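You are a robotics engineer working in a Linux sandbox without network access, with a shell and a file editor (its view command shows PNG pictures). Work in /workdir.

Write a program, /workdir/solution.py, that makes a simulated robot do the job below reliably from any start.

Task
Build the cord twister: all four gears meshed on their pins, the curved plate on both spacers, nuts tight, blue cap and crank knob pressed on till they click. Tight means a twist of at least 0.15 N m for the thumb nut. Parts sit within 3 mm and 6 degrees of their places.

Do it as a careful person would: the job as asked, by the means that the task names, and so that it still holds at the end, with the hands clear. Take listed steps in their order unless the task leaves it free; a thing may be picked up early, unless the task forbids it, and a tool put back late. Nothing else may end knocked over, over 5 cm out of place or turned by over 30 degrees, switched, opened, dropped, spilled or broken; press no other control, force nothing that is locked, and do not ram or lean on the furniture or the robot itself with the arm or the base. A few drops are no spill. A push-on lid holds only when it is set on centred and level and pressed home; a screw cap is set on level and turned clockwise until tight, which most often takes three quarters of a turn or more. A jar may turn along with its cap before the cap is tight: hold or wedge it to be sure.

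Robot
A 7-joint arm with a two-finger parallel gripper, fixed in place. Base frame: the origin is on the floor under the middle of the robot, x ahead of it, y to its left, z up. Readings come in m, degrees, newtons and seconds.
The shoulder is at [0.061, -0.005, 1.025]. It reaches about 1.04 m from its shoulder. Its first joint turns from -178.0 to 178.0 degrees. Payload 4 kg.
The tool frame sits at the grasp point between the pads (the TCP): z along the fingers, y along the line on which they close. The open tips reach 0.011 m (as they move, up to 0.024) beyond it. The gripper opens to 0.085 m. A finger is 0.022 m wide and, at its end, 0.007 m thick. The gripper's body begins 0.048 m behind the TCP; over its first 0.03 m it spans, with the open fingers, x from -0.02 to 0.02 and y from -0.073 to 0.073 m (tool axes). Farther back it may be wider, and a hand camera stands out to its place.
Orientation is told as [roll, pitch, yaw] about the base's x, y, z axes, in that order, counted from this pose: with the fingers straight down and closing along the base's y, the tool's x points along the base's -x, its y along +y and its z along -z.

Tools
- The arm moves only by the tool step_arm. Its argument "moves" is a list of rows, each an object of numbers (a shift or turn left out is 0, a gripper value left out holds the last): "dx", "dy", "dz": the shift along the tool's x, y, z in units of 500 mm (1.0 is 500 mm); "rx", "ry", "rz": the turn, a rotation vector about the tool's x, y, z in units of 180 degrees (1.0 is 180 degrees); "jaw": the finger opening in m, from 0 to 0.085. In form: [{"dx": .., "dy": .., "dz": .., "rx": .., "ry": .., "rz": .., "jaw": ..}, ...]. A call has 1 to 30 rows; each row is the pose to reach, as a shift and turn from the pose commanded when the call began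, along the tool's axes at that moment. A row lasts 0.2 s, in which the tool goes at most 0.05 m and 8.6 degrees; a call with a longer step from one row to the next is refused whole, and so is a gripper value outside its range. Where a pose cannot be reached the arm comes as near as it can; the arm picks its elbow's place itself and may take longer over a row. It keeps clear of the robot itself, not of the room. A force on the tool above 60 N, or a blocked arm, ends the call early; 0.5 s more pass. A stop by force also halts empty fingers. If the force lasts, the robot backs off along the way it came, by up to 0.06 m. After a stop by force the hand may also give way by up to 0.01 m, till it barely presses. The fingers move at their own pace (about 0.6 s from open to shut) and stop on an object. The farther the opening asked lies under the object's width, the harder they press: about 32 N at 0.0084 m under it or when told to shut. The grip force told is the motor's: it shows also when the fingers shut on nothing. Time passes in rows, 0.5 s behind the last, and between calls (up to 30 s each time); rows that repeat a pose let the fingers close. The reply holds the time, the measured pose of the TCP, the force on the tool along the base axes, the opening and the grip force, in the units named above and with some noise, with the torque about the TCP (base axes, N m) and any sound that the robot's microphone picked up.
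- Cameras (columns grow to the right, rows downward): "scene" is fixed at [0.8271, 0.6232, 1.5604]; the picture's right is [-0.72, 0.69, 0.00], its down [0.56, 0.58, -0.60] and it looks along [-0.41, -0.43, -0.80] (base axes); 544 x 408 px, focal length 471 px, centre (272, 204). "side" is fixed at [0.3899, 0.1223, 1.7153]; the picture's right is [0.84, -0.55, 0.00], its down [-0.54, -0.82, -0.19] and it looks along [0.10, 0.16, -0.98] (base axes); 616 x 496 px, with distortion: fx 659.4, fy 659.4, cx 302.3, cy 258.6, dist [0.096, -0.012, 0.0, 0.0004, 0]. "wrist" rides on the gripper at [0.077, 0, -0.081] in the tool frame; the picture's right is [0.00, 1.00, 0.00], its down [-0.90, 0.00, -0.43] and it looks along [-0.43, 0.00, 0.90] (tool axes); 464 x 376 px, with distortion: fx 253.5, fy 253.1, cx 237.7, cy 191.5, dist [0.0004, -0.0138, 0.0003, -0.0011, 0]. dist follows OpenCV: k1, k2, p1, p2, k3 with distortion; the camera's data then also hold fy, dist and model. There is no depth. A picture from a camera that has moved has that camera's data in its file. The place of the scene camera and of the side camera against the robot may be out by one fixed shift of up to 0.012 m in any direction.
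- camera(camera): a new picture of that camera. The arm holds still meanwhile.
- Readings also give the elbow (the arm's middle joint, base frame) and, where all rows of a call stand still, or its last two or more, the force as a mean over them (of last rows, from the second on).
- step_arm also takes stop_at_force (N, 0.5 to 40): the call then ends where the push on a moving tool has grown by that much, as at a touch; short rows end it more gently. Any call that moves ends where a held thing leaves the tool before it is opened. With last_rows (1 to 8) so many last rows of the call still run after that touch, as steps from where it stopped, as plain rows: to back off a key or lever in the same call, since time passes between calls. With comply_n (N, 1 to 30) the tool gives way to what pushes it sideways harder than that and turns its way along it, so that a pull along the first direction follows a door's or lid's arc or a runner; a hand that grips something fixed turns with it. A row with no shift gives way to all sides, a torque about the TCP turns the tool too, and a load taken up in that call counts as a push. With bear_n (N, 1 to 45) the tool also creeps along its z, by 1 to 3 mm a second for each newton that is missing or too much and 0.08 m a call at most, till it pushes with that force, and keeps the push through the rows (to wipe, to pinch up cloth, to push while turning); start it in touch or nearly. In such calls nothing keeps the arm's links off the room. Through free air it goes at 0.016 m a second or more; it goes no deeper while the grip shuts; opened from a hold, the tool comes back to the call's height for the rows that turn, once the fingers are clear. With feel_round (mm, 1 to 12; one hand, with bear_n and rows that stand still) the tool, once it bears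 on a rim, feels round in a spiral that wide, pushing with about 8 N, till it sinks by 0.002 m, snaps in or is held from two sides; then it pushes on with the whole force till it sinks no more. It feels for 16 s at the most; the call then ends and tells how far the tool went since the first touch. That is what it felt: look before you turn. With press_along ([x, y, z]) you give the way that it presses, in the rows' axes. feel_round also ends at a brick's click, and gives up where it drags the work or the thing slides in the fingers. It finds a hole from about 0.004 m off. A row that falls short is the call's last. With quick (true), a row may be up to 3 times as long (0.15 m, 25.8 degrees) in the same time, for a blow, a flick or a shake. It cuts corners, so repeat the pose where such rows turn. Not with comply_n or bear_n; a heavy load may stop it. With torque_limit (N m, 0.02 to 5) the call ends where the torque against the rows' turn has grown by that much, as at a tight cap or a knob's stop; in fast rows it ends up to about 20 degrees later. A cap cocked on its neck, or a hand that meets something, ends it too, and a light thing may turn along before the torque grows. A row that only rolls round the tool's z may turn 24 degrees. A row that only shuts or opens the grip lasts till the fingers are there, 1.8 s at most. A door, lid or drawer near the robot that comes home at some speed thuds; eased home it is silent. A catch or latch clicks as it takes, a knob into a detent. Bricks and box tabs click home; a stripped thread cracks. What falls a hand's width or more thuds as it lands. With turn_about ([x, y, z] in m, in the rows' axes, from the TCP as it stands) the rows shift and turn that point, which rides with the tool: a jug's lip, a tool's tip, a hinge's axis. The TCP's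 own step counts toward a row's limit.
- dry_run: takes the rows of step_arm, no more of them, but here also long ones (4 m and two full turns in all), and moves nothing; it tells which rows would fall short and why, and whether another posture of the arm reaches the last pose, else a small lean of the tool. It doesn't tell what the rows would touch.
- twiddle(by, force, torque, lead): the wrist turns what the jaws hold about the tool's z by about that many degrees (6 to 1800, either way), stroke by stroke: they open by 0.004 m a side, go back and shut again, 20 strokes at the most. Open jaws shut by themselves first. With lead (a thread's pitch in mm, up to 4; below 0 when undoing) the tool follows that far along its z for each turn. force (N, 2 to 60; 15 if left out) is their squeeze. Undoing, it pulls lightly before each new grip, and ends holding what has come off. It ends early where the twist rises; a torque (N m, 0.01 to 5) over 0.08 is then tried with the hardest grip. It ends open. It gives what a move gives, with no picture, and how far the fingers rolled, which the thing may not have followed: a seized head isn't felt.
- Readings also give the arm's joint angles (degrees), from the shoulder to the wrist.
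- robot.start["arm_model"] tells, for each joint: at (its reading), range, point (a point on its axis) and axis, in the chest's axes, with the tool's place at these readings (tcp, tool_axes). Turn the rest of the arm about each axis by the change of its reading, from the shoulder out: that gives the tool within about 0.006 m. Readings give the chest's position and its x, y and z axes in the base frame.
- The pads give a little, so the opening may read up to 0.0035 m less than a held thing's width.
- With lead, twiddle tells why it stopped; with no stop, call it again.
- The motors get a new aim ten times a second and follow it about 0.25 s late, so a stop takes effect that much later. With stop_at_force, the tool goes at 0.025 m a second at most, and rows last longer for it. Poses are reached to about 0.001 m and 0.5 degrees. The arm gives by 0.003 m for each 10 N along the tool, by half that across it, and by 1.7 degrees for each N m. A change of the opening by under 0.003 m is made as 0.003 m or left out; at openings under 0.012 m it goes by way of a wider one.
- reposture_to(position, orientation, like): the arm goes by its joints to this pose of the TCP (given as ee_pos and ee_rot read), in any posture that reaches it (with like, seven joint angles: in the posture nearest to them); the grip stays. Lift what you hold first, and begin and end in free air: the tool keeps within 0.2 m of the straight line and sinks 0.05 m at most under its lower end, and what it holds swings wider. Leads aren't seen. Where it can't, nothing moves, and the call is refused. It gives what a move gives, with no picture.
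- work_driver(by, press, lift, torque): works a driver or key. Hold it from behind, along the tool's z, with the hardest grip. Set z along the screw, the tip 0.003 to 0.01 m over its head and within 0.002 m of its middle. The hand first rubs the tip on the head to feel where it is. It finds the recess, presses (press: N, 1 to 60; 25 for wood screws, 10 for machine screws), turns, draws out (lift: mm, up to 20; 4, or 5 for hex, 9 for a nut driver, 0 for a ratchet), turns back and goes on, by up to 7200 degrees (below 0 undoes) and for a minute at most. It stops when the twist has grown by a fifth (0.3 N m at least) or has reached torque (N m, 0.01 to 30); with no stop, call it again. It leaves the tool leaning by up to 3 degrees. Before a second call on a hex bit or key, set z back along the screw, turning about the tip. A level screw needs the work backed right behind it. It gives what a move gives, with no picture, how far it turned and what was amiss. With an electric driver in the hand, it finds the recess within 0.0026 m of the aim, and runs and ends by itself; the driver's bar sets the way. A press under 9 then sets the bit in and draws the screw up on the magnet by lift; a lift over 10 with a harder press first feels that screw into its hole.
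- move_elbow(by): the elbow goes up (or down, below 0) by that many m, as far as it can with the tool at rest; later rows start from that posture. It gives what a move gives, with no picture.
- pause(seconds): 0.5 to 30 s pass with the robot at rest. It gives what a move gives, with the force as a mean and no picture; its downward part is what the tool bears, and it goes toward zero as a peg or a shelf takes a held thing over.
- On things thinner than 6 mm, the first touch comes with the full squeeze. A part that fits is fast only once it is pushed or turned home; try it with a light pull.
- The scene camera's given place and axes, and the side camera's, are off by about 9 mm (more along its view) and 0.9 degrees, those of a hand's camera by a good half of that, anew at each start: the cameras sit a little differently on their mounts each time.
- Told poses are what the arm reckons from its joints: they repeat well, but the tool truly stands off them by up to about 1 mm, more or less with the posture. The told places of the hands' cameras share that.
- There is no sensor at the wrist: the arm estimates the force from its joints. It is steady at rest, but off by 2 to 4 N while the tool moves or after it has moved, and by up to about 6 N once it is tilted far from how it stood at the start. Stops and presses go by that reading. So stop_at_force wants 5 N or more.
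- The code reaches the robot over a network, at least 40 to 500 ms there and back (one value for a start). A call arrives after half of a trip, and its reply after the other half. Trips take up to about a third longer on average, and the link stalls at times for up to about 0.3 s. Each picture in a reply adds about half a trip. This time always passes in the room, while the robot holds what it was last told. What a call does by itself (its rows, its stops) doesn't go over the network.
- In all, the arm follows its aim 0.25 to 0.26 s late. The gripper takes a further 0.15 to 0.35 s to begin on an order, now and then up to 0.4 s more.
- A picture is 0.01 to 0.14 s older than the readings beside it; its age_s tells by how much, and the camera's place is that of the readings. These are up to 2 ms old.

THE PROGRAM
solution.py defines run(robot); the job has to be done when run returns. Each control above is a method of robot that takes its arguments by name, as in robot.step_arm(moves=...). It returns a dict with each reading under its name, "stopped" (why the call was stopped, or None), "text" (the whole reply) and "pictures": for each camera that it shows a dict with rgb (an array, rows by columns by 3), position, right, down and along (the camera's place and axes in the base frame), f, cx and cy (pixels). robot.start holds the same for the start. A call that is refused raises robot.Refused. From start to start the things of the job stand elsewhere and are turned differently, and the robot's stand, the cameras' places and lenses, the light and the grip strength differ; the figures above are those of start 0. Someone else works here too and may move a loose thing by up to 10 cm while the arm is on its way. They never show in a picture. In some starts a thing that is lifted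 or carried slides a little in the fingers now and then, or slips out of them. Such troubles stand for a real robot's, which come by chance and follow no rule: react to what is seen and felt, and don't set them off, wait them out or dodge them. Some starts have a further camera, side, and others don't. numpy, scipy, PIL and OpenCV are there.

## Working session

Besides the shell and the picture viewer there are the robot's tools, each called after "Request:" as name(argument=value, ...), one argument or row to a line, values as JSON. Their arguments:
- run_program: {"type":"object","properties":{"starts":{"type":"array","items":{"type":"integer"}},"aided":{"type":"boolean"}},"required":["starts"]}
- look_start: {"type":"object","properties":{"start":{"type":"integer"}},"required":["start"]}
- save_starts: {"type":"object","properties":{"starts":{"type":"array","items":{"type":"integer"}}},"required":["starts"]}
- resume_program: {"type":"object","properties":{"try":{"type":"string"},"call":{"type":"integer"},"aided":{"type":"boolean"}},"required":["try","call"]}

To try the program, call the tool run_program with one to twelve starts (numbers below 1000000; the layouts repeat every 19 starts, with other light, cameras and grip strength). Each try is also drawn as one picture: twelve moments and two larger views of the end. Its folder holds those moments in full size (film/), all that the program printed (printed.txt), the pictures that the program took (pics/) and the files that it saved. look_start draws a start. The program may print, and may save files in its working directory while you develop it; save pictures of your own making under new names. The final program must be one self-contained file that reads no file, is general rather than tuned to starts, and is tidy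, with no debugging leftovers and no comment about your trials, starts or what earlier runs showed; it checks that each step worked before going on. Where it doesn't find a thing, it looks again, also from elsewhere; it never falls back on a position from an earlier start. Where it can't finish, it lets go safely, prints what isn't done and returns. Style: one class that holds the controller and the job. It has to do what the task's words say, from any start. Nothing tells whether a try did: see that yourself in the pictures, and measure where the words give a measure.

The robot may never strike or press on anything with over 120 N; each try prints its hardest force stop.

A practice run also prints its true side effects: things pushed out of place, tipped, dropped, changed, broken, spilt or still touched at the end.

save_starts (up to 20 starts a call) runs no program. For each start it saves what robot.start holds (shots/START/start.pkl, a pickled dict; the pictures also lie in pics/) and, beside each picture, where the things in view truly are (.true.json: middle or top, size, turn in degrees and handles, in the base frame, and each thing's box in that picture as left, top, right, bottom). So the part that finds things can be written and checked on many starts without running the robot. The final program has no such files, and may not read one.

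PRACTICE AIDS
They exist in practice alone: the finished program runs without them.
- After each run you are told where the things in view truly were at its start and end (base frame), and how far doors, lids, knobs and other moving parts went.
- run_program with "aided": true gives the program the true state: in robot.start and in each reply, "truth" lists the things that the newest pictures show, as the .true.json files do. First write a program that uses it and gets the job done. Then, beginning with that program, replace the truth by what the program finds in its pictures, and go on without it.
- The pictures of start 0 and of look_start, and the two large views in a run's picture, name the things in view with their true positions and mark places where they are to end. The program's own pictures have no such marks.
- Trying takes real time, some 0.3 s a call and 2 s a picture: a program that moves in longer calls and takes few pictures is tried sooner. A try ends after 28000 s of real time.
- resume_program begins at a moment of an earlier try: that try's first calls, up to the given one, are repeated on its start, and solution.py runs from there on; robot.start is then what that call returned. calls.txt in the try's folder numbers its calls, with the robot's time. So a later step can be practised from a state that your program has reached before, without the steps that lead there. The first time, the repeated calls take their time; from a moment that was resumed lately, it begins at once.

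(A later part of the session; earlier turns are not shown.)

```bash
cd /workdir && cat src/x_job.py
```

```text
# ---------------------------------------------------------------- the controller and the job

STEPS = [(part_kind, slot) for part_kind in KINDS for slot in range(part_kind.count)]
ENTRY = {RED_GEAR.name: 36.6, HOOK_GEAR.name: 15.4, SPACER.name: 30, PLATE.name: 33,
         NUT.name: 10, CAP.name: 8, KNOB.name: 9}
FASTENED = (NUT.name, CAP.name, KNOB.name)
NUT_TORQUE = 0.25
ATTEMPTS = 7


class TwisterBuilder:
    """Moves the arm, keeps track of the parts and builds the twister.

    A step that goes wrong raises RuntimeError; the builder then frees its hand, looks at the
    table anew and tries that step again.
    """

    def __init__(self, robot):
        self.robot = robot
        joints = robot.start["arm_model"]["point"]
        self.shoulder = (np.array(robot.start["chest position"])
                         + np.r_[joints[0][:2], joints[1][2]] @ np.array(robot.start["chest axes"]))
        self.mount, self.offsets, self.white = MOUNT, [], np.full(3, 170, np.float32)
        self.table = self.board = self.base = self.heights = self.held = None
        self.loose, self.fitted, self.phase = [], [], -90.0
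        self.todo, self.clicks = list(STEPS), 0
        self.read(robot.start)

    # ------------------------------------------------------------ moving

    def read(self, reply):
        self.reply, self.opening = reply, reply["grip_width"]
        axes = Rotation.from_euler("xyz", reply["ee_rot"], degrees=True).as_matrix() @ TOOL_DOWN
        self.tcp = frame(reply["ee_pos"], axes)
        self.clicks += any(line.startswith("heard") and ("snap" in line or "click" in line)
                           for line in reply["text"].splitlines())
        if self.held and (self.opening < 0.4 * self.held.width or "left the tool" in reply["text"]):
            name, self.held = self.held.kind.name, None
            raise RuntimeError(f"the {name} slipped out of the fingers")

    def follow(self, poses, jaw=None, **options):
        rows = [row(inverse(self.tcp) @ pose) for pose in poses]
        if jaw is not None:
            rows[0]["jaw"] = float(np.clip(jaw, 0, WIDEST))
        self.read(self.robot.step_arm(moves=rows, **options))

    def shift(self, *steps, **options):
        """Rows that shift the tool's aim by so many millimetres along the base's axes."""
        self.follow([shifted(self.tcp, np.array(step) * MM) for step in steps], **options)

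    def set_jaw(self, opening):
        self.follow([self.tcp], opening)

    def miss(self, goal):
        """How far the tool is from a pose; a degree counts as a millimetre."""
        error = inverse(goal) @ self.tcp
        return max(np.linalg.norm(error[:3, 3]), np.linalg.norm(turn_vector(error)) * MM)

    def go(self, goal, jaw=None, stride=45 * MM, settle=0, **options):
        """Goes straight to a pose.  Tells whether nothing stopped the tool."""
        for _ in range(5):
            poses = route(self.tcp, goal, self.shoulder, stride) + [goal] * settle
            self.follow(poses[:24], jaw, **options)
            if self.reply["stopped"] or len(poses) <= 24:
                break
        return not self.reply["stopped"]

    def go_freely(self, goal, jaw=None, **options):
        if not self.go(goal, jaw, **options):
            raise RuntimeError("the hand was stopped on its way")

    def reposture(self, goal, joints):
        angles = Rotation.from_matrix(goal[:3, :3] @ TOOL_DOWN).as_euler("xyz", degrees=True)
        try:
            self.read(self.robot.reposture_to(position=goal[:3, 3].tolist(),
                                              orientation=angles.tolist(), like=joints.tolist()))
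        except self.robot.Refused:
            self.go_freely(goal)

    def outline(self, opening):
        """Points on the hand and on what it holds, in the tool's frame."""
        held = [apply(self.held.hold, self.held.kind.skin[::5])] if self.held else []
        return np.vstack([finger_points(self.opening), finger_points(opening), BULK, *held])

    def raised(self, pose, points, height):
        """The pose, lifted until these points of the hand are so high over the table."""
        lowest = apply(pose, points)[:, 2].min() - self.table[2, 3]
        return shifted(pose, max(height - lowest, 0) * UP)

    def travel(self, goal, jaw=None):
        """Goes up, across and down to a pose in free air; by the joints where rows would
        strain the wrist."""
        points, room = self.outline(self.opening if jaw is None else jaw), self.room()
        strain, joints = postures(np.array([self.tcp] + route(self.tcp, goal, self.shoulder)),
                                  self.shoulder)
        wrist = np.r_[[self.reply["joint angles"]], joints][:, 4:]
        by_joints = np.abs(np.diff(wrist, axis=0)).max() > 75 or strain[1:].max() > 2
        lowest, margin = (0.17, 0.07) if by_joints else (0.07, 0.02)
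        for height in np.arange(lowest, 0.25, 0.01):
            up, over = (self.raised(pose, points, height) for pose in (self.tcp, goal))
            path = np.array([up] + route(up, over, self.shoulder, 12 * MM))
            if headroom(path, points, room.to_map, room.wide)[0].min() > margin:
                break
        if self.miss(up) > 3 * MM:
            self.go_freely(up)
        if by_joints:
            self.reposture(over, joints[-1])
        if not by_joints or jaw is not None:
            self.go_freely(over, jaw)
        if self.miss(goal) > 2 * MM:
            self.go_freely(goal, stride=30 * MM)
        if self.miss(goal) > 8 * MM:
            raise RuntimeError("the arm couldn't get there")

    def rise(self, height):
        """Lifts the hand straight up, till all of it is so high over the table."""
        self.go(self.raised(self.tcp, self.outline(self.opening), height), stride=30 * MM)

    # ------------------------------------------------------------ looking

    def look(self):
        view = make_view(self.robot.camera(camera="wrist")["pictures"]["wrist"])
        view.opening = self.opening
        self.offsets.append((view.told @ inverse(MOUNT))[:3, 3] - self.tcp[:3, 3])
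        return self.aligned(view)

    def aligned(self, view):
        """The view with its place, its blind spots and its white as they are known by now."""
        view.hand = shifted(view.told @ inverse(MOUNT), -np.median(self.offsets, 0))
        view.pose, view.white = view.hand @ self.mount, self.white
        view.cover = np.float32(np.where(finger_mask(view, self.mount, view.opening, 2), 0, 9))
        return view

    def along_board(self):
        """The easier of the two yaws that put the hand's x along the board."""
        yaw, easy = heading(self.table[:3, 0]), heading(self.table[:3, 3] - self.shoulder) + 180
        return easy + wrap(yaw - easy, 180)

    def sweep(self, across=0.04, distance=0.28):
        """Pictures from a row of places along the board."""
        views = []
        for x in np.linspace(0.36, -0.36, 13):
            goal = viewpoint(apply(self.table, [x, across, 0]), distance, self.along_board(), 12,
                             self.shoulder)
            if views or self.heights is None:
                self.go_freely(goal, WIDEST)
            else:
                self.travel(goal, WIDEST)
            views.append(self.look())
        return views

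    def board_guesses(self):
        """Where the board may be, by the fixed cameras first and then by looking round."""
        views = [make_view(picture) for picture in self.robot.start["pictures"].values()]
        guesses = [spot_board(view, self.shoulder) for view in views]
        yield from (pose for pose, score in sorted(guesses, key=lambda g: -g[1]) if score > 0.25)
        for bearing in (40, 0, -40, 80, -80):
            goal = viewpoint(self.shoulder + 0.55 * direction(bearing) - 0.25 * UP, 0.45,
                             bearing + 180, 12, self.shoulder)
            self.reposture(goal, postures(goal[None], self.shoulder)[1][0])
            pose, score = spot_board(self.look(), self.shoulder)
            if score > 0.25:
                yield pose

    def find_the_work(self):
        """Finds the table and the base, and the camera's true place on the hand."""
        for self.table in self.board_guesses():
            goal = viewpoint(apply(self.table, [-0.035, 0, 0]), 0.34, self.along_board(), 12,
                             self.shoulder)
            self.reposture(goal, postures(goal[None], self.shoulder)[1][0])
            pair = [self.look()]
            self.go_freely(shifted(goal, 0.07 * self.table[:3, 0]), WIDEST)
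            pair.append(self.look())
            points = stereo_points(*pair, self.table[2, 3] - 0.08, self.table[2, 3] + 0.13)
            if len(points) < 1000:
                continue
            self.table[2, 3] = table_level(points)
            views = self.sweep()
            base, score = find_base(self.measure(views[3:10]), self.table)
            if score > 0.5 and self.calibrate(pair + views, base):
                views = [self.aligned(view) for view in views]
                self.table[2, 3] = self.base[2, 3] - BASE_HEIGHT - BOARD_HEIGHT
                self.heights = self.measure(views)
                self.board = find_board(views, self.heights, self.table)
                self.take_stock(views)
                return
        raise RuntimeError("the twister's base wasn't found")

    def calibrate(self, views, base):
        easy = heading(base[:3, 3] - self.shoulder) + 180
        aside = np.copysign(80, wrap(self.along_board() - easy))
        turned = []
        for yaw, lean in ((aside, -12), (0, 0), (-aside, 25), (-aside, -12)):
            target = base[:3, 3] + (0.03 if lean <= 0 else 0) * direction(easy + yaw)
            self.go_freely(viewpoint(target, 0.19, easy + yaw, lean, self.shoulder))
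            turned.append(self.look())
        corners = apply(base, np.c_[box_outline(*BASE_SIZE), np.zeros(4)])
        alike = [view for view in map(self.aligned, views)
                 if in_sight(view, project(view, corners)).all()]
        if not alike:
            return False
        mount, base, share = calibrate(alike, [self.aligned(view) for view in turned], base)
        if share > 0.3:
            self.mount, self.base = mount, base
        return share > 0.3

    def measure(self, views):
        return merged_heights([stereo_map(a, b, self.table) for a, b in zip(views, views[1:])])

    def survey(self, attempt=0):
        """Looks at the whole table anew; later attempts look from elsewhere."""
        across, distance = ((0.04, 0.28), (-0.03, 0.25), (0.07, 0.31))[attempt % 3]
        views = self.sweep(across, distance)
        self.heights = self.measure(views)
        self.find_base_again(views)
        self.take_stock(views)

    def find_base_again(self, views):
        if self.refit(best_views(views, self.base[:3, 3])):
            return
        on_board = within(self.board, BOARD_SIZE, apply(self.table, MAP_GRID), 0.03)
        filled = (self.heights > BOARD_HEIGHT + BASE_HEIGHT - 7 * MM) & on_board
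        pose, _ = find_rectangle(filled, BASE_SIZE, range(0, 180, 2))
        if pose is not None:
            pose = shifted(self.table @ pose, (BOARD_HEIGHT + BASE_HEIGHT) * UP)
            flipped = pose[:3, 0] @ self.base[:3, 0] < 0
            if self.refit(best_views(views, pose[:3, 3]), pose @ spin(180 * flipped), 4):
                return
        raise RuntimeError("the twister's base isn't to be seen")

    def take_stock(self, views):
        """Lists what may be the parts that are still to be fitted, the likeliest first."""
        ground, points = self.ground(), apply(self.table, MAP_GRID)
        measured = np.nan_to_num(self.heights)
        level = np.clip(measured - MM, ground + 7 * MM, ground + 25 * MM)
        colours = median_map(colours_at(views, points + level[..., None] * UP))
        felt = (within(self.board, BOARD_SIZE, points, -0.01)
                & (np.abs(measured - BOARD_HEIGHT) < 3 * MM))
        self.white = np.nanmedian(colours[felt], 0)
        views = [self.aligned(view) for view in views]
        built = relief_of(self.table, self.built(), ground)
        rise = measured - np.where(built > BOARD_HEIGHT + MM, cv2.dilate(built, disc(1)), built)
        outside = (np.abs(apply(inverse(self.board), points)[..., :2]) - BOARD_SIZE / 2).max(-1)
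        doubt = np.clip((outside - 0.09) * 8, 0, 0.4)
        found, site = [], self.site()
        for part_kind in KINDS:
            wanted = self.wanted(part_kind)
            alike = likeness(colours, self.white, part_kind)
            spots = likely_spots(part_kind, alike, rise, doubt, wanted + 2) if wanted else []
            for merit, spot, rotation in spots:
                seeing = best_views(views, apply(self.table, spot + 0.01 * UP))
                if merit > 0.15 and len(seeing) > 1:
                    part = identify(seeing, part_kind, spot, self.table[:3, :3] @ rotation,
                                    site, 12 * MM)
                    part.merit = merit + part.score
                    found.append(part)
        self.loose = []
        for part in sorted(found, key=lambda part: -part.merit):
            if part.merit > 0.55 and not any(overlap(part, other) for other in self.loose):
                self.loose.append(part)

    def close_views(self, point, lean=12):
        """Three pictures of a point from near by, which also renew the heights round it."""
        easy, room = heading(point - self.shoulder) + 180, self.room()
        fingers = finger_points(WIDEST) + 20 * MM * UP
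        choices = []
        for distance, yaw in product((0.17, 0.21, 0.26), (0, 45, -45, 90, -90)):
            middle = viewpoint(point, distance, easy + yaw, lean, self.shoulder)
            poses = np.array([middle @ frame([0, y * MM, 0]) for y in (-45, 0, 45)])
            choices.append((hand_cost(poses, fingers, room).max() + 10 * distance + abs(yaw) / 200,
                            -distance, poses))
        views = []
        for pose in min(choices, key=lambda choice: choice[:2])[2]:
            if views:
                self.go_freely(pose)
            else:
                self.travel(pose, WIDEST)
            views.append(self.look())
        layers = [stereo_map(a, b, self.table) for a, b in zip(views, views[1:])]
        near = np.linalg.norm((apply(self.table, MAP_GRID) - point)[..., :2], axis=2) < 0.09
        self.heights = np.where(near, merged_heights(layers + [self.heights]), self.heights)
        return views

    def refit(self, views, base=None, slack=1):
        """Fits the base and the red gear's turn to the views.  Tells whether the base is there."""
        base = self.base if base is None else base
        parts = self.built(base)[1:]
        held = [[Record(kind=self.held.kind, pose=view.hand @ self.held.hold)] if self.held else []
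                for view in views]
        bare = [covered(view, parts + extra) for view, extra in zip(views, held)]
        geared = [covered(view, parts[1:] + extra) for view, extra in zip(views, held) if parts]
< truncated lines 294-404 >
...t_pre = view, part.pose, -1
        if in_sight(view, pixels(view, core), core[:, 2]).mean() < 0.5:
            return part.pose
        spinning = 3 if part.kind.teeth or tilt_of(part.pose) > 10 or part.kind is PLATE else 0.01
        pose, score = refine_pose([view], part.kind, part.pose, (2, 2, 0.2, 0.01, 0.01, spinning),
                                  (5, 3.5, 2.5, 2, 1.5, 1.5), part.kind.rough)
        self.last_pre = view, pose, score
        if score < 0.35:
            raise RuntimeError(f"the {part.kind.name} is no longer there")
        return pose

    def pick(self, part, move):
        part_kind, opening = part.kind, move.width + move.gap
        points, room = self.outline(opening), self.room()
        hover = part.pose @ move.grasp @ frame(-40 * MM * UP)
        clearance, = headroom(hover[None], points, room.to_map, room.loose)
        self.travel(shifted(hover, max(15 * MM - clearance[0], 12 * MM) * UP), opening)
        goal = self.last_look_at(part) @ move.grasp
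        clearance, = headroom(goal[None], finger_points(move.width, 2), room.to_map, room.tight)
        self.go_freely(shifted(goal, np.clip(5 * MM - clearance[0], 15 * MM, 45 * MM) * UP),
                       stride=15 * MM, settle=1)
        self.go(goal, stride=10 * MM, settle=1, stop_at_force=8)
        self.last_miss = inverse(goal) @ self.tcp
        if self.miss(goal) > 3 * MM:
            raise RuntimeError(f"the fingers met something beside the {part_kind.name}")
        self.set_jaw(0)
        if abs(self.opening - move.width) > 4 * MM:
            self.set_jaw(max(opening, self.opening + 6 * MM))
            raise RuntimeError(f"the fingers missed the {part_kind.name}")
        along = (inverse(goal) @ self.tcp)[:3, 3] * [1, 0, 1]
        self.held = Record(kind=part_kind, width=move.width,
                           hold=frame(-along) @ inverse(move.grasp))
        self.forget(part)
        self.go(shifted(self.tcp, 15 * MM * UP), stride=5 * MM)

    def check_hold(self, view):
        """Fits the held part to a picture, for it may have turned or slid in the fingers."""
        held, solids, view = self.held, self.held.kind.rough, covered(view, self.built()[1:])
        pivot = view.hand @ frame((tip_reach(held.width) - 6 * MM) * UP)
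        spins = {RED_GEAR.name: (0, -3, 3, -6, 6), HOOK_GEAR.name: (0, -7, 7)}.get(held.kind.name, [0])
        pose, score = max((refine_pose([view], held.kind, view.hand @ held.hold @ spin(a),
                                       (0.5, 0.5, 0.4, 1.5, 1.5, 2), solids=solids, pivot=pivot)
                           for a in spins), key=lambda fit: fit[1])
        fits = [(pose, score)]
        down = -pivot[2, :3]
        for drop, x, tip in product((0, 3, 6), (0, -3, 3), (0, -10, 10)):
            start = nudged(pivot, [*(drop * down + [x, 0, 0]), 0, tip, 0]) @ inverse(pivot) @ pose
            slid, score = refine_pose([view], held.kind, start, (2, 0.5, 2, 1, 6, 1),
                                      (5, 3.5, 2.5, 2, 1.5, 1.5), solids, pivot)
            fits.append((slid, score - 0.08))
        self.last_hold = fits
        held.hold = inverse(view.hand) @ max(fits, key=lambda fit: fit[1])[0]

    def aim(self, place, height=0.0):
        """The tool's pose that has the held part so many millimetres over a place."""
        return shifted(place, height * MM * UP) @ inverse(self.held.hold)

    def gap(self, place):
        """How many millimetres the held part is over a place."""
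        return ((self.tcp @ self.held.hold)[2, 3] - place[2, 3]) / MM

    def release(self):
        """Opens the fingers and lifts them off.  Returns the part as it was held last."""
        part, self.held = Record(kind=self.held.kind, pose=self.tcp @ self.held.hold), None
        self.set_jaw(self.opening + RELEASE_GAP + MM)
        return part

    def set_down(self, target):
        self.travel(self.aim(target, 25))
        self.check_hold(self.look())
        self.go_freely(self.aim(target, 8), stride=10 * MM)
        self.go(self.aim(target, -0.5), stride=2 * MM, settle=1, stop_at_force=6)
        self.note(self.release())
        self.go(shifted(self.tcp, 30 * MM * UP), stride=10 * MM)

    def set_aside(self):
        """Puts the held part on a free spot of the felt."""
        self.rise(0.1)
        held, relief = self.held, self.relief()
        room = make_room(self.table, relief, self.shoulder)
        part = Record(kind=held.kind, pose=self.tcp @ held.hold)
        spots = free_spots(self.table, self.board, relief, held.kind)
        choices = []
        for tilt in held.kind.rests if spots else ():
            targets, costs = resting_targets(part, tilt, spots, room)
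            costs = costs + hand_cost(targets @ inverse(held.hold),
                                      finger_points(held.width + RELEASE_GAP), room)
            choices.append((costs.min(), targets[costs.argmin()]))
        cost, target = min(choices, key=lambda choice: choice[0], default=(np.inf, None))
        self.set_down(target if np.isfinite(cost) else held.origin)

    # ------------------------------------------------------------ fitting

    def place_for(self, slot, turned):
        """The held part's seat as it is known now, turned about its own axis."""
        return self.base @ seat_of(self.held.kind, slot, self.phase) @ spin(turned)

    def wiggle(self, reach, push, angle):
        """Presses the held part down lightly while it goes to and fro over its pin."""
        along = np.tile([0.5, 1, 0.5, -0.5, -1, -0.5], 5)[:27]
        across = np.interp(np.arange(27), [0, 6, 20, 26], [0, 0.7, -0.7, 0])
        steps = reach * np.c_[along, across, np.zeros(27)] @ turn([0, 0, angle]).T - push * UP
        self.shift(*steps, -push * UP, -push * UP)

    def start_on(self, slot, turned):
        """Brings the held part over its pin and a little way onto it.  Returns its seat."""
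        part_kind = self.held.kind
        entry = ENTRY[part_kind.name]
        self.travel(self.aim(self.place_for(slot, turned), entry + 9))
        for attempt in range(3):
            view = self.look()
            self.check_hold(view)
            if not (self.refit([view]) or self.refit([view], slack=4)):
                raise RuntimeError("the base isn't where it was")
            place = self.place_for(slot, turned)
            self.go_freely(self.aim(place, entry + 2), stride=10 * MM, settle=1)
            self.go_freely(self.aim(place, entry - 3.7), settle=1)
            if self.gap(place) > entry - 1.9:
                self.wiggle(2.2 + attempt, 0, 60 * attempt)
            if self.gap(place) < entry - 1.9:
                return place
            self.go_freely(self.aim(place, entry + 14), stride=10 * MM)
            self.go_freely(self.aim(place, entry + 9 + 3 * attempt))
        raise RuntimeError(f"the {part_kind.name} didn't find its place")

    def lower(self, place):
        """Slides the held part down its pin, past steps and other gears' teeth."""
        part_kind, gap = self.held.kind, np.inf
        for attempt, twist in enumerate((9, -9, 18, 4, -4, 13, -13)):
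            self.go(self.aim(place, -0.5), stride=4 * MM, settle=1, stop_at_force=6)
            before, gap = gap, self.gap(place)
            if gap < 1.5 or max(before, gap) < 3:
                return
            if part_kind is HOOK_GEAR and gap > 7:
                self.go_freely(self.aim(place, gap + 1.5))
                self.go_freely(self.aim(place @ spin(twist), gap + 1.5))
                self.go(self.aim(place @ spin(twist), gap - 2.5), settle=1)
                if self.gap(place) < gap - 1.2:
                    place = place @ spin(twist)
            else:
                self.wiggle(min(1.8 + 0.3 * attempt, 2.7), 1.5, 70 * attempt)
        raise RuntimeError(f"the {part_kind.name} didn't go down")

    def rest_nut(self, place):
        """Lowers the held nut till the thread bears it."""
        for attempt in range(5):
            before = self.gap(place)
            self.shift((0, 0, -1), (0, 0, -1))
            if self.gap(place) > before - 0.4:
                if before < 7 or attempt > 2:
                    break
                self.wiggle(1.6, 0, 70 * attempt)

    def press(self, place):
        """Pushes the held part down step by step, till it clicks or the push is firm."""
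        clicks, rest = self.clicks, self.reply["force"][2]
        self.go(self.aim(place, 2), stride=2 * MM, settle=1, stop_at_force=6)
        for _ in range(14):
            if self.clicks > clicks or self.reply["force"][2] - rest > 22 or self.gap(place) < -2:
                break
            self.shift((0, 0, -1.5), (0, 0, -1.5))

    def over(self, place, height, opening):
        """The easiest pose with the fingers straight down, their tips so high over a place."""
        easy = heading(place[:3, 3] - self.shoulder) + 180
        poses = np.array([frame(place[:3, 3] + (height + tip_reach(opening)) * UP,
                                tool_axes(easy + yaw)) for yaw in (0, 30, -30, 60, -60, 90, -90)])
        room = self.room()
        return poses[np.argmin(np.minimum(hand_cost(poses, finger_points(opening), room), 9))]

    def press_from_above(self, part_kind, place):
        """Presses a part home with the shut fingers."""
        goal = self.over(place, part_kind.top + 12 * MM, 0)
        self.travel(goal, 0)
        self.go(shifted(goal, -30 * MM * UP), stride=2 * MM, stop_at_force=30)
        self.go(shifted(goal, 20 * MM * UP), stride=15 * MM)

    def seen_at(self, part):
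        """Looks at a part on its pin.  Returns its fit, with its offset from its seat."""
        views = self.close_views(apply(self.seat(part), part.kind.top / 2 * UP), 38)
        self.refit(views)
        others = [other for other in self.built()[1:] if other.kind is not part.kind]
        views = [covered(view, others) for view in views]
        pose, score = max((fit_part(views, part.kind, shifted(self.seat(part), height * MM * UP),
                                    (1, 1, 2, 4, 4, 10)) for height in (0, 2, 4, 6, 8)),
                          key=lambda fit: fit[1])
        self.last_seen = views, pose, score
        return Record(kind=part.kind, pose=pose, score=score,
                      offset=(inverse(self.seat(part)) @ pose)[:3, 3] / MM)

    def tighten(self, nut, height):
        """Runs a nut down its stud from this height.  Tells whether the wrist felt it tight."""
        place = self.seat(nut)
        goal = self.over(place, (np.clip(height, 0, 6.5) + 2.5) * MM, NUT.width)
        self.travel(shifted(goal, 30 * MM * UP), NUT.width + 10 * MM)
        self.refit([self.look()])
        goal = shifted(goal, (self.seat(nut) - place)[:3, 3])
        self.go(goal, stride=10 * MM, settle=1, stop_at_force=8)
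        if self.miss(goal) > 3 * MM:
            raise RuntimeError("the fingers met something beside the thumb nut")
        for _ in range(4):
            self.read(self.robot.twiddle(by=1800, force=15, torque=NUT_TORQUE, lead=1.0))
            tight = "rose to the torque" in self.reply["text"]
            if tight or self.tcp[2, 3] < place[2, 3] + tip_reach(NUT.width) + MM:
                break
        self.go(shifted(self.tcp, 30 * MM * UP), stride=10 * MM)
        return tight

    def fit(self, part_kind, slot, direct=True):
        """Brings one part to its seat, by way of the felt if it has to be taken anew."""
        for _ in range(5):
            part, move = self.choose(part_kind, slot, direct)
            self.pick(part, move)
            self.held.origin = part.pose
            if move.seated:
                break
            self.set_down(move.target)
            direct = True
        else:
            raise RuntimeError(f"the {part_kind.name} couldn't be set upright")
        turned = heading((inverse(self.place_for(slot, 0)) @ move.target)[:3, 0])
        place = self.start_on(slot, turned)
        clicks = self.clicks
        if part_kind is NUT:
            self.rest_nut(place)
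        elif part_kind is CAP or part_kind is KNOB:
            self.press(place)
        else:
            self.lower(place)
        part = self.release()
        self.go(shifted(self.tcp, 30 * MM * UP), stride=10 * MM)
        if part_kind is RED_GEAR:
            self.phase = heading((inverse(self.base) @ part.pose)[:3, 0])
        self.fitted.append(Record(kind=part_kind, slot=slot,
                                  fast=self.clicks > clicks or part_kind.name not in FASTENED))

    def finish(self, part):
        """Checks that a part is on its pin, makes it fast, and checks that it sits."""
        for _ in range(5):
            seen = self.seen_at(part)
            sure = part.fast and part.kind.name in FASTENED
            on_pin = seen.score > (0.25 if sure else 0.4) and np.hypot(*seen.offset[:2]) < 3
            if on_pin and part.fast and seen.offset[2] < (2 if part.kind is NUT else 3):
                return
            if not on_pin or part.kind.name not in FASTENED:
                self.fitted.pop()
                raise RuntimeError(f"the {part.kind.name} doesn't sit on its place")
            if part.kind is NUT:
                part.fast = self.tighten(part, seen.offset[2])
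            else:
                clicks = self.clicks
                self.press_from_above(part.kind, self.seat(part))
                part.fast |= self.clicks > clicks
        raise RuntimeError(f"the {part.kind.name} didn't get fast")

    def do_step(self, part_kind, slot):
        for attempt in range(ATTEMPTS):
            try:
                if attempt:
                    self.recover(attempt)
                if self.wanted(part_kind) == part_kind.count - slot:
                    self.fit(part_kind, slot)
                self.finish(self.fitted[-1])
                return
            except (RuntimeError, self.robot.Refused) as trouble:
                print(f"{part_kind.name}: {trouble}")
        raise RuntimeError(f"the {part_kind.name} couldn't be fitted")

    def recover(self, attempt):
        if self.held:
            self.set_aside()
        self.rise(0.1)
        self.survey(attempt - 1)

    def withdraw(self):
        """Sets down what is held and takes the hand clear."""
        if self.heights is not None:
            try:
                if self.held:
                    self.set_aside()
            except (RuntimeError, self.robot.Refused) as trouble:
                print(trouble)
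            self.rise(0.16)

    def build(self):
        try:
            self.find_the_work()
            while self.todo:
                self.do_step(*self.todo[0])
                self.todo.pop(0)
            print("The cord twister is built.")
        except (RuntimeError, self.robot.Refused) as trouble:
            names = ", ".join(part_kind.name for part_kind, _ in self.todo)
            print(f"Not done, as {trouble}. Still to be fitted: {names}.")
        self.withdraw()


def run(robot):
    TwisterBuilder(robot).build()
```

```bash
cd /workdir && sed -n 290,410p src/x_job.py
```

```text
        held = [[Record(kind=self.held.kind, pose=view.hand @ self.held.hold)] if self.held else []
                for view in views]
        bare = [covered(view, parts + extra) for view, extra in zip(views, held)]
        geared = [covered(view, parts[1:] + extra) for view, extra in zip(views, held) if parts]

        def layout(x):
            placed = nudged(base, x)
            gear = placed @ seat_of(RED_GEAR, 0, self.phase + x[6])
            return ([(view, BASE_SOLIDS, inverse(view.pose) @ placed) for view in bare]
                    + [(view, RED_GEAR.solids, inverse(view.pose) @ gear) for view in geared])

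        sigma = [1.5 * slack, 1.5 * slack, 0.3, 0.1, 0.1, slack, 5]
        reaches = (12, 10, 8, 6, 5, 3.5, 2.5, 2, 1.5, 1.5)[0 if slack > 1 else 4:]
        values, shares = fit_edges(layout, np.zeros(7), sigma, reaches) if views else (0, [np.nan])
        self.last_shares = shares
        if np.isnan(shares).all() or np.nanmean(shares) < 0.36:
            return False
        self.base, self.phase = nudged(base, values), self.phase + values[6]
        return True

    # ------------------------------------------------------------ what is where

    def wanted(self, part_kind):
        return part_kind.count - sum(part.kind is part_kind for part in self.fitted)

    def seat(self, part):
        return self.base @ seat_of(part.kind, part.slot, self.phase)

    def built(self, base=None):
        """The base's pins and the parts on them."""
        base = self.base if base is None else base
        return [Record(kind=PINS, pose=base)] + [
            Record(kind=part.kind, pose=base @ seat_of(part.kind, part.slot, self.phase))
            for part in self.fitted]

    def likely(self, part_kind):
        return [part for part in self.loose if part.kind is part_kind][:self.wanted(part_kind)]

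    def ground(self):
        return ground_of(self.table, self.board, self.base)

    def site(self):
        return Record(table=self.table, heights=self.heights,
                      ground=relief_of(self.table, self.built()[1:], self.ground()))

    def relief(self, without=None):
        """The heights of all that stands on the table, but for one part."""
        parts = self.built() + sum(map(self.likely, KINDS), [])
        others = relief_of(self.table, [part for part in parts if part is not without], self.ground())
        known = relief_of(self.table, [without] if without else [], others)
        return np.maximum(others, clutter_of(self.heights, known))

    def room(self, without=None):
        return make_room(self.table, self.relief(without), self.shoulder)

    def forget(self, part):
        """Takes a part off the list and off the map; whatever it rested on stays."""
        self.loose = [other for other in self.loose if other is not part]
        under = cv2.dilate(relief_of(self.table, [part]), disc(3))
        bottom = float(apply(inverse(self.table) @ part.pose, part.kind.skin)[:, 2].min())
        self.heights = np.where((under > 0) & (self.heights < under + 6 * MM),
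                                np.fmin(self.heights, np.maximum(self.ground(), bottom)),
                                self.heights)

    def note(self, part):
        """Puts a part that is known for sure at the head of the list."""
        part.merit = 2.0
        self.loose = [part] + [other for other in self.loose
                               if other is not part and not overlap(part, other)]

    # ------------------------------------------------------------ taking and setting down

    def locate(self, part):
        """Looks closely at a part and renews its pose.  Tells whether it is there."""
        middle = apply(part.pose, part.kind.middle)
        views = self.close_views(middle)
        spot, site = apply(inverse(self.table), middle), self.site()
        found = identify(views, part.kind, spot, part.pose[:3, :3], site, 10 * MM)
        if found.score < 0.6:
            wider = identify(views, part.kind, spot, part.pose[:3, :3], site, 24 * MM)
            found = max(found, wider, key=lambda fit: fit.score)
        self.last_found = found, views
        if found.score > 0.5:
            part.pose = found.pose
            self.note(part)
        return found.score > 0.5

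    def choose(self, part_kind, slot, direct):
        """Finds a part of this kind that can be taken, and how to move it."""
        unfound = self.wanted(part_kind)
        for part in [part for part in self.loose if part.kind is part_kind]:
            if not unfound or not any(part is other for other in self.loose):
                continue
            if not self.locate(part):
                self.loose = [other for other in self.loose if other is not part]
                if part.merit > 1:
                    raise RuntimeError(f"the {part_kind.name} isn't where it was")
                continue
            unfound -= 1
            relief = self.relief(part)
            move = plan_move(part, self.base @ seat_of(part_kind, slot, self.phase),
                             make_room(self.table, relief, self.shoulder),
                             free_spots(self.table, self.board, relief, part_kind), direct)
            if move:
                part.pose = move.start
                return part, move
        raise RuntimeError(f"no {part_kind.name} was found that can be taken")

    def last_look_at(self, part):
        """The part's pose as the hand sees it from where it is, unless something hides it."""
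        middle = apply(inverse(self.table) @ part.pose, part.kind.middle)
        others = Record(skin=relief_points(self.relief(part), middle, middle[2] + 12 * MM))
        view = covered(self.look(), [Record(kind=others, pose=self.table)])
        core = apply(inverse(view.pose) @ part.pose, part.kind.core)
        self.last_pre = view, part.pose, -1
        if in_sight(view, pixels(view, core), core[:, 2]).mean() < 0.5:
            return part.pose
        spinning = 3 if part.kind.teeth or tilt_of(part.pose) > 10 or part.kind is PLATE else 0.01
        pose, score = refine_pose([view], part.kind, part.pose, (2, 2, 0.2, 0.01, 0.01, spinning),
                                  (5, 3.5, 2.5, 2, 1.5, 1.5), part.kind.rough)
        self.last_pre = view, pose, score
```

```bash
cd /workdir && cat src/j_plan.py
```

```text
# ---------------------------------------------------------------- room for the hand

def relief_of(table, parts, under=None):
    """The heights of the parts' skins, over those of another map."""
    heights = np.zeros(MAP_SIZE[::-1], np.float32) if under is None else under.copy()
    for part in parts:
        points = apply(inverse(table) @ part.pose, part.kind.skin)
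        np.maximum.at(heights, cells_of(points), points[:, 2])
    return heights


def ground_of(table, board, base):
    """The heights of the table, the board and the base's top."""
    points = apply(table, MAP_GRID)
    heights = np.where(within(board, BOARD_SIZE, points), BOARD_HEIGHT, 0)
    return np.float32(np.where(within(base, BASE_SIZE, points), base[2, 3] - table[2, 3], heights))


def clutter_of(heights, known):
    """What was measured over and above the known things.  Behind the board, all that wasn't
    seen counts as tall."""
    over = (heights > cv2.dilate(known, disc(3)) + 5 * MM).astype(np.uint8)
    over = cv2.morphologyEx(over, cv2.MORPH_OPEN, np.ones((3, 3), np.uint8), anchor=(1, 1))
    _, labels, stats, _ = cv2.connectedComponentsWithStats(over)
    over &= (stats[:, cv2.CC_STAT_AREA] > 30)[labels]
    unseen = (np.isnan(heights) & (MAP_GRID[..., 1] > 0.15)).astype(np.uint8)
    unseen = cv2.morphologyEx(unseen, cv2.MORPH_OPEN, disc(4))
    measured = cv2.medianBlur(np.nan_to_num(heights), 3)
    return np.float32(np.where(unseen, 0.09, np.where(over, measured, 0)))


def relief_points(relief, middle, floor):
    """Points within the things that stand higher than floor, round a point of the map."""
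    near = (np.linalg.norm((MAP_GRID - middle)[..., :2], axis=2) < 0.1) & (relief > floor)
    return np.vstack([MAP_GRID[near] + (floor + share * (relief[near, None] - floor)) * UP
                      for share in (0.25, 0.5, 0.75, 1)])


def make_room(table, relief, shoulder):
    """The relief, widened for the fingers, for their comfort and for the bulk behind them."""
    return Record(to_map=inverse(table), shoulder=shoulder, tight=cv2.dilate(relief, disc(1)),
                  loose=cv2.dilate(relief, disc(3)), wide=cv2.dilate(relief, disc(6)))


def finger_points(opening, blocks=5):
    """Points along the edges of the fingers."""
    points = []
    for index, (half, outline) in enumerate(finger_blocks(opening)[:blocks]):
        corners = cv2.convexHull(np.float32(outline))[:, 0]
        if index > 2:
            corners = cv2.approxPolyDP(corners, 1.0, True)[:, 0]
        ring = [a + t * (b - a) for a, b in zip(corners, np.roll(corners, -1, 0))
                for t in np.linspace(0, 1, int(np.linalg.norm(b - a) / 7) + 1, endpoint=False)]
        points += [(x, side * y, z) for x in np.linspace(-half, half, 5 if index == 0 else 3)
                   for y, z in ring for side in (-1, 1)]
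    return np.array(points) * MM


def bulk_points():
    """Points on the gripper's body, the wrist and the camera."""
    body = [radius * direction(a) + z * UP for a in range(0, 360, 24)
            for radius, z in ((24, -50), (39, -68), (40, -95), (45, -130), (48, -180), (48, -240),
                              (50, -300))]
    camera = [MOUNT[:3, 3] / MM + (x, y, z) for x in (-30, -10, 10, 25) for y in (-26, -9, 9, 26)
              for z in (8, -18, -45)]
    return np.array(body + camera) * MM


BULK = bulk_points()


def headroom(poses, points, to_map, *reliefs):
    """For each relief and pose, how far the lowest of the points is over the relief."""
    poses = np.float32(to_map @ poses)
    spots = np.float32(points) @ poses[:, :3, :3].transpose(0, 2, 1) + poses[:, None, :3, 3]
    cells = cells_of(spots)
    return [(spots[..., 2] - relief[cells]).min(1) for relief in reliefs]


def lean_of(poses):
    return np.degrees(np.arccos(np.clip(-poses[..., 2, 2], -1, 1)))


def hand_cost(poses, fingers, room):
    """How awkward each tool pose is; infinite where the hand has no room or can't get there."""
    tight, loose = headroom(poses, fingers, room.to_map, room.tight, room.loose)
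    bulk, = headroom(poses, BULK, room.to_map, room.wide)
    cost = np.full(len(poses), np.inf)
    free = (tight > 1.2 * MM) & (bulk > 5 * MM)
    if free.any():
        strain, _ = postures(poses[free], room.shoulder)
        cost[free] = np.where(strain < 1, strain, np.inf)
    return (cost + (lean_of(poses) / 55) ** 2 + 0.4 * (loose < 0)
            + np.clip(0.3 - tight / (8 * MM), 0, 1) + np.clip(0.6 - bulk / (30 * MM), 0, 1))


# ---------------------------------------------------------------- choosing a grasp

def side_grasps(part_kind):
    """Ways to hold a part across its axis, closing along y: poses of the tool, and costs."""
    low, high = part_kind.grip
    line = np.c_[np.zeros((40, 2)), np.linspace(low, high, 40)]
    tip = tip_reach(part_kind.width)
    corners = finger_points(part_kind.width, 2)
    floor = low if part_kind.teeth in (10, 24) else -np.inf
    poses, costs = [], []
    for lean in np.unique(np.outer((-1, 1), (0, 10, 20, 30, 37, 45, 53, 60, 75, 90, 105, 120))):
        axes = tool_axes(0, lean)
        for x in np.arange(-7.5, 8, 2.5) * MM:
            for z in np.arange(low - (6.5 if part_kind is NUT else 1.5) * MM, high, 1.25 * MM):
                pose = frame([x, 0, z] - tip * axes[:, 2], axes)
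                across, _, ahead = apply(inverse(pose), line).T
                on_pad = (np.abs(across) < 9.5 * MM) & (ahead < tip - MM)
                length = on_pad.mean() * (high - low)
                if length > 2.5 * MM and apply(pose, corners)[:, 2].min() > floor:
                    poses.append(pose)
                    costs.append(7 * MM / min(length, 14 * MM)
                                 + (across[on_pad].mean() / (10 * MM)) ** 2
                                 + (4 * MM / (tip - ahead[on_pad].mean())) ** 2 / 4)
    return np.array(poses), np.array(costs)


def cross_grasps(heights, width, depths, leans, cost):
    """Ways to hold a lying part from above, at these heights on its axis, with the fingertips
    so many millimetres beyond the axis."""
    ways = list(product(heights, depths, leans, (-1, 1)))
    poses = [frame(height * UP, tool_axes(0, side * lean))
             @ frame((depth * MM - tip_reach(width)) * UP) for height, depth, lean, side in ways]
    return np.array(poses), np.array([cost + 0.35 * (max(depths) - way[1]) for way in ways])


def end_grasps(part_kind):
    """Ways to hold a lying part by its two ends, even askew."""
    length, faces = part_kind.top, (1.5, 3.5) if part_kind is KNOB else 2.5
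    poses, costs = [], []
    for skew, x, depth, flip in product((0, -8, 8, -16, 16), range(-6, 7), (4, 6), (0, 180)):
        pose = (frame(length / 2 * UP, turn([90, 0, 0]) @ tool_axes(flip + skew))
                @ frame([x * MM, 0, depth * MM - tip_reach(length)]))
        off = (np.abs(apply(inverse(pose), [0 * UP, length * UP])[:, 0]) / MM - faces).max()
        if off < 8:
            poses.append(pose)
            costs.append(2.5 + (max(off, 0) / 5) ** 2 + (skew / 20) ** 2 + 0.2 * (depth < 5))
    return np.array(poses), np.array(costs)


def grasp_family(poses, costs, places, width, gap):
    """Each way of holding at each place, given with its cost; the fingers open by gap more."""
    return Record(poses=np.concatenate([place @ poses for place, _ in places]),
                  costs=np.concatenate([costs + cost for _, cost in places]),
                  style=np.tile(np.arange(len(poses)), len(places)), width=width, gap=gap)


def grasp_families(part):
    """The grasps that a part offers, as poses of the tool in the part's frame."""
    part_kind = part.kind
    poses, costs = side_grasps(part_kind)
    level = heading(part.pose[2, :2])
    places = [(spin(level + a), 0.0) for a in range(0, 360, 15)]
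    if part_kind is PLATE:
        places = [(spin(a) @ frame([0, 52.8 * MM, 0]) @ spin(flip), 0.5 * (a != 0))
                  for a in np.arange(-3, 4) * 22.5 for flip in (0, 180)]
    if part_kind is KNOB:
        costs = costs + 0.5 * (poses[:, 2, 0] > 0)
    families = [grasp_family(poses, costs + extra, places, part_kind.width, gap)
                for gap, extra in ((11 * MM, 0.0), (6 * MM, 0.4))]
    if 90 in part_kind.rests and abs(tilt_of(part.pose) - 90) < 20:
        places = [(spin(level + a), 0.0) for a in range(0, 360, 3)]
        heights = np.interp((0.15, 0.5), (0, 1), part_kind.grip)
        shallow = cross_grasps(heights, part_kind.width, np.arange(-3, 2.1, 0.5), [90], 2.6)
        families += [grasp_family(*shallow, places, part_kind.width, 6 * MM),
                     grasp_family(*end_grasps(part_kind), places[::2], part_kind.top, 8 * MM)]
        if part_kind is KNOB:
            by_neck = cross_grasps([KNOB_NECK], KNOB_NECK_WIDTH, (4, 2), (90, 105, 120), 2.2)
            families.append(grasp_family(*by_neck, places, KNOB_NECK_WIDTH, 8 * MM))
    return families


def holding_points(family, gap):
    return np.r_[finger_points(family.width + gap), finger_points(family.width, 1)]


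def best_move(part, families, targets, target_costs, room, steepest=62):
    """The best way to carry a part to one of the targets, which all have the same tilt."""
    best = None
    for family in families if np.isfinite(target_costs).any() else ():
        here, there = part.pose @ family.poses, targets[0] @ family.poses
        usable = np.flatnonzero((np.abs(here[:, 2, 1]) < 0.33) & (np.abs(there[:, 2, 1]) < 0.33)
                                & (lean_of(here) < 62) & (lean_of(there) < steepest))
        if not len(usable):
            continue
        costs = (family.costs[usable] + 2 * np.abs(here[usable, 2, 1])
                 + hand_cost(here[usable], holding_points(family, family.gap), room))
        bounds = costs + (lean_of(there[usable]) / 55) ** 2 + target_costs.min()
        fingers, tries = holding_points(family, RELEASE_GAP), np.zeros(len(family.style), int)
        for i in np.argsort(bounds):
            if bounds[i] >= (best.cost - 0.1 if best else np.inf) or tries.sum() > 150:
                break
            grasp, style = family.poses[usable[i]], family.style[usable[i]]
            if tries[style] < 2:
                tries[style] += 1
                totals = costs[i] + target_costs + hand_cost(targets @ grasp, fingers, room)
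                if totals.min() < (best.cost if best else np.inf):
                    best = Record(cost=totals.min(), grasp=grasp, target=targets[totals.argmin()],
                                  width=family.width, gap=family.gap)
    return best


def seat_targets(part_kind, place):
    """The turns in which a part may be put on its seat, with their costs."""
    step = 360 if part_kind is PLATE else 36 if part_kind is HOOK_GEAR else 10
    angles = np.arange(0, 360, step)
    costs = (wrap(angles) / 90) ** 4 if part_kind is RED_GEAR else 0.0 * angles
    return np.array([place @ spin(a) for a in angles]), costs


def free_spots(table, board, relief, part_kind):
    """Points on the felt with room round them for a part, and their costs."""
    radius = part_kind.top / 2 if part_kind is KNOB else part_kind.radius
    felt = within(board, BOARD_SIZE, apply(table, MAP_GRID), -radius - 6 * MM)
    room = cv2.distanceTransform(np.uint8(relief < BOARD_HEIGHT + MM), cv2.DIST_L2, 3) * CELL
    room = np.where(felt, np.minimum(room - radius, 45 * MM), 0)
    spots = []
    while room.max() > 12 * MM and len(spots) < 10:
        at = np.unravel_index(room.argmax(), room.shape)
        spots.append((apply(table, MAP_GRID[at] + BOARD_HEIGHT * UP), 1 - room[at] / (45 * MM)))
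        room[np.linalg.norm(MAP_GRID - MAP_GRID[at], axis=2) < 25 * MM] = 0
    return spots


def resting_targets(part, tilt, spots, room):
    """Poses in which to set a part down at this tilt, with their costs."""
    axis = part.pose[:3, 2]
    level = swing(axis, turn(tilt * direction(heading(axis) + 90)) @ UP) @ part.pose[:3, :3]
    turned = [resting(part.kind, np.zeros(3), turn([0, 0, a]) @ level) for a in range(0, 360, 20)]
    targets = np.array([shifted(pose, spot) for spot, _ in spots for pose in turned])
    costs = np.repeat([cost for _, cost in spots], len(turned))
    if tilt == 90:
        costs += np.min([hand_cost(righting_grasps(part.kind, targets, lean),
                                   finger_points(part.kind.width + 11 * MM), room)
                         for lean in ((45,) if part.kind is KNOB else (55, -35))], 0)
    return targets, costs


def righting_grasps(part_kind, poses, lean):
    """For each pose of a lying part, a tool pose that comes at it from the side of its top."""
    grasps = []
    for pose in poses:
        axes = tool_axes(heading(pose[:3, 2]) + 180 * (lean < 0), lean)
        middle = apply(pose, part_kind.grip.mean() * UP)
        grasps.append(frame(middle - tip_reach(part_kind.width) * axes[:, 2], axes))
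    return np.array(grasps)


def plan_move(part, place, room, spots, direct):
    """How to bring a part to its seat or, failing that, to where it can be taken better."""
    ways = [part]
    if part.kind is SPACER and tilt_of(part.pose) > 50:
        ways.append(Record(kind=SPACER, pose=part.pose @ SPACER_FLIP))
    families = [grasp_families(way) for way in ways]

    def best_of(targets_for, steepest, seated):
        moves = [(best_move(way, family, *targets_for(way), room, steepest), way)
                 for way, family in zip(ways, families)]
        moves = [Record(**vars(move), start=way.pose, seated=seated) for move, way in moves if move]
        return min(moves, key=lambda move: move.cost, default=None)

    move = None
    if direct:
        move = best_of(lambda way: seat_targets(way.kind, place), 62 if part.kind is KNOB else 32, True)
    for tilt in part.kind.rests[:2] if spots else ():
        if not move or move.cost > 4:
            other = best_of(lambda way: resting_targets(way, tilt, spots, room), 62, False)
            move = other if not move or other and other.cost < move.cost - 1.5 else move
    return move
```

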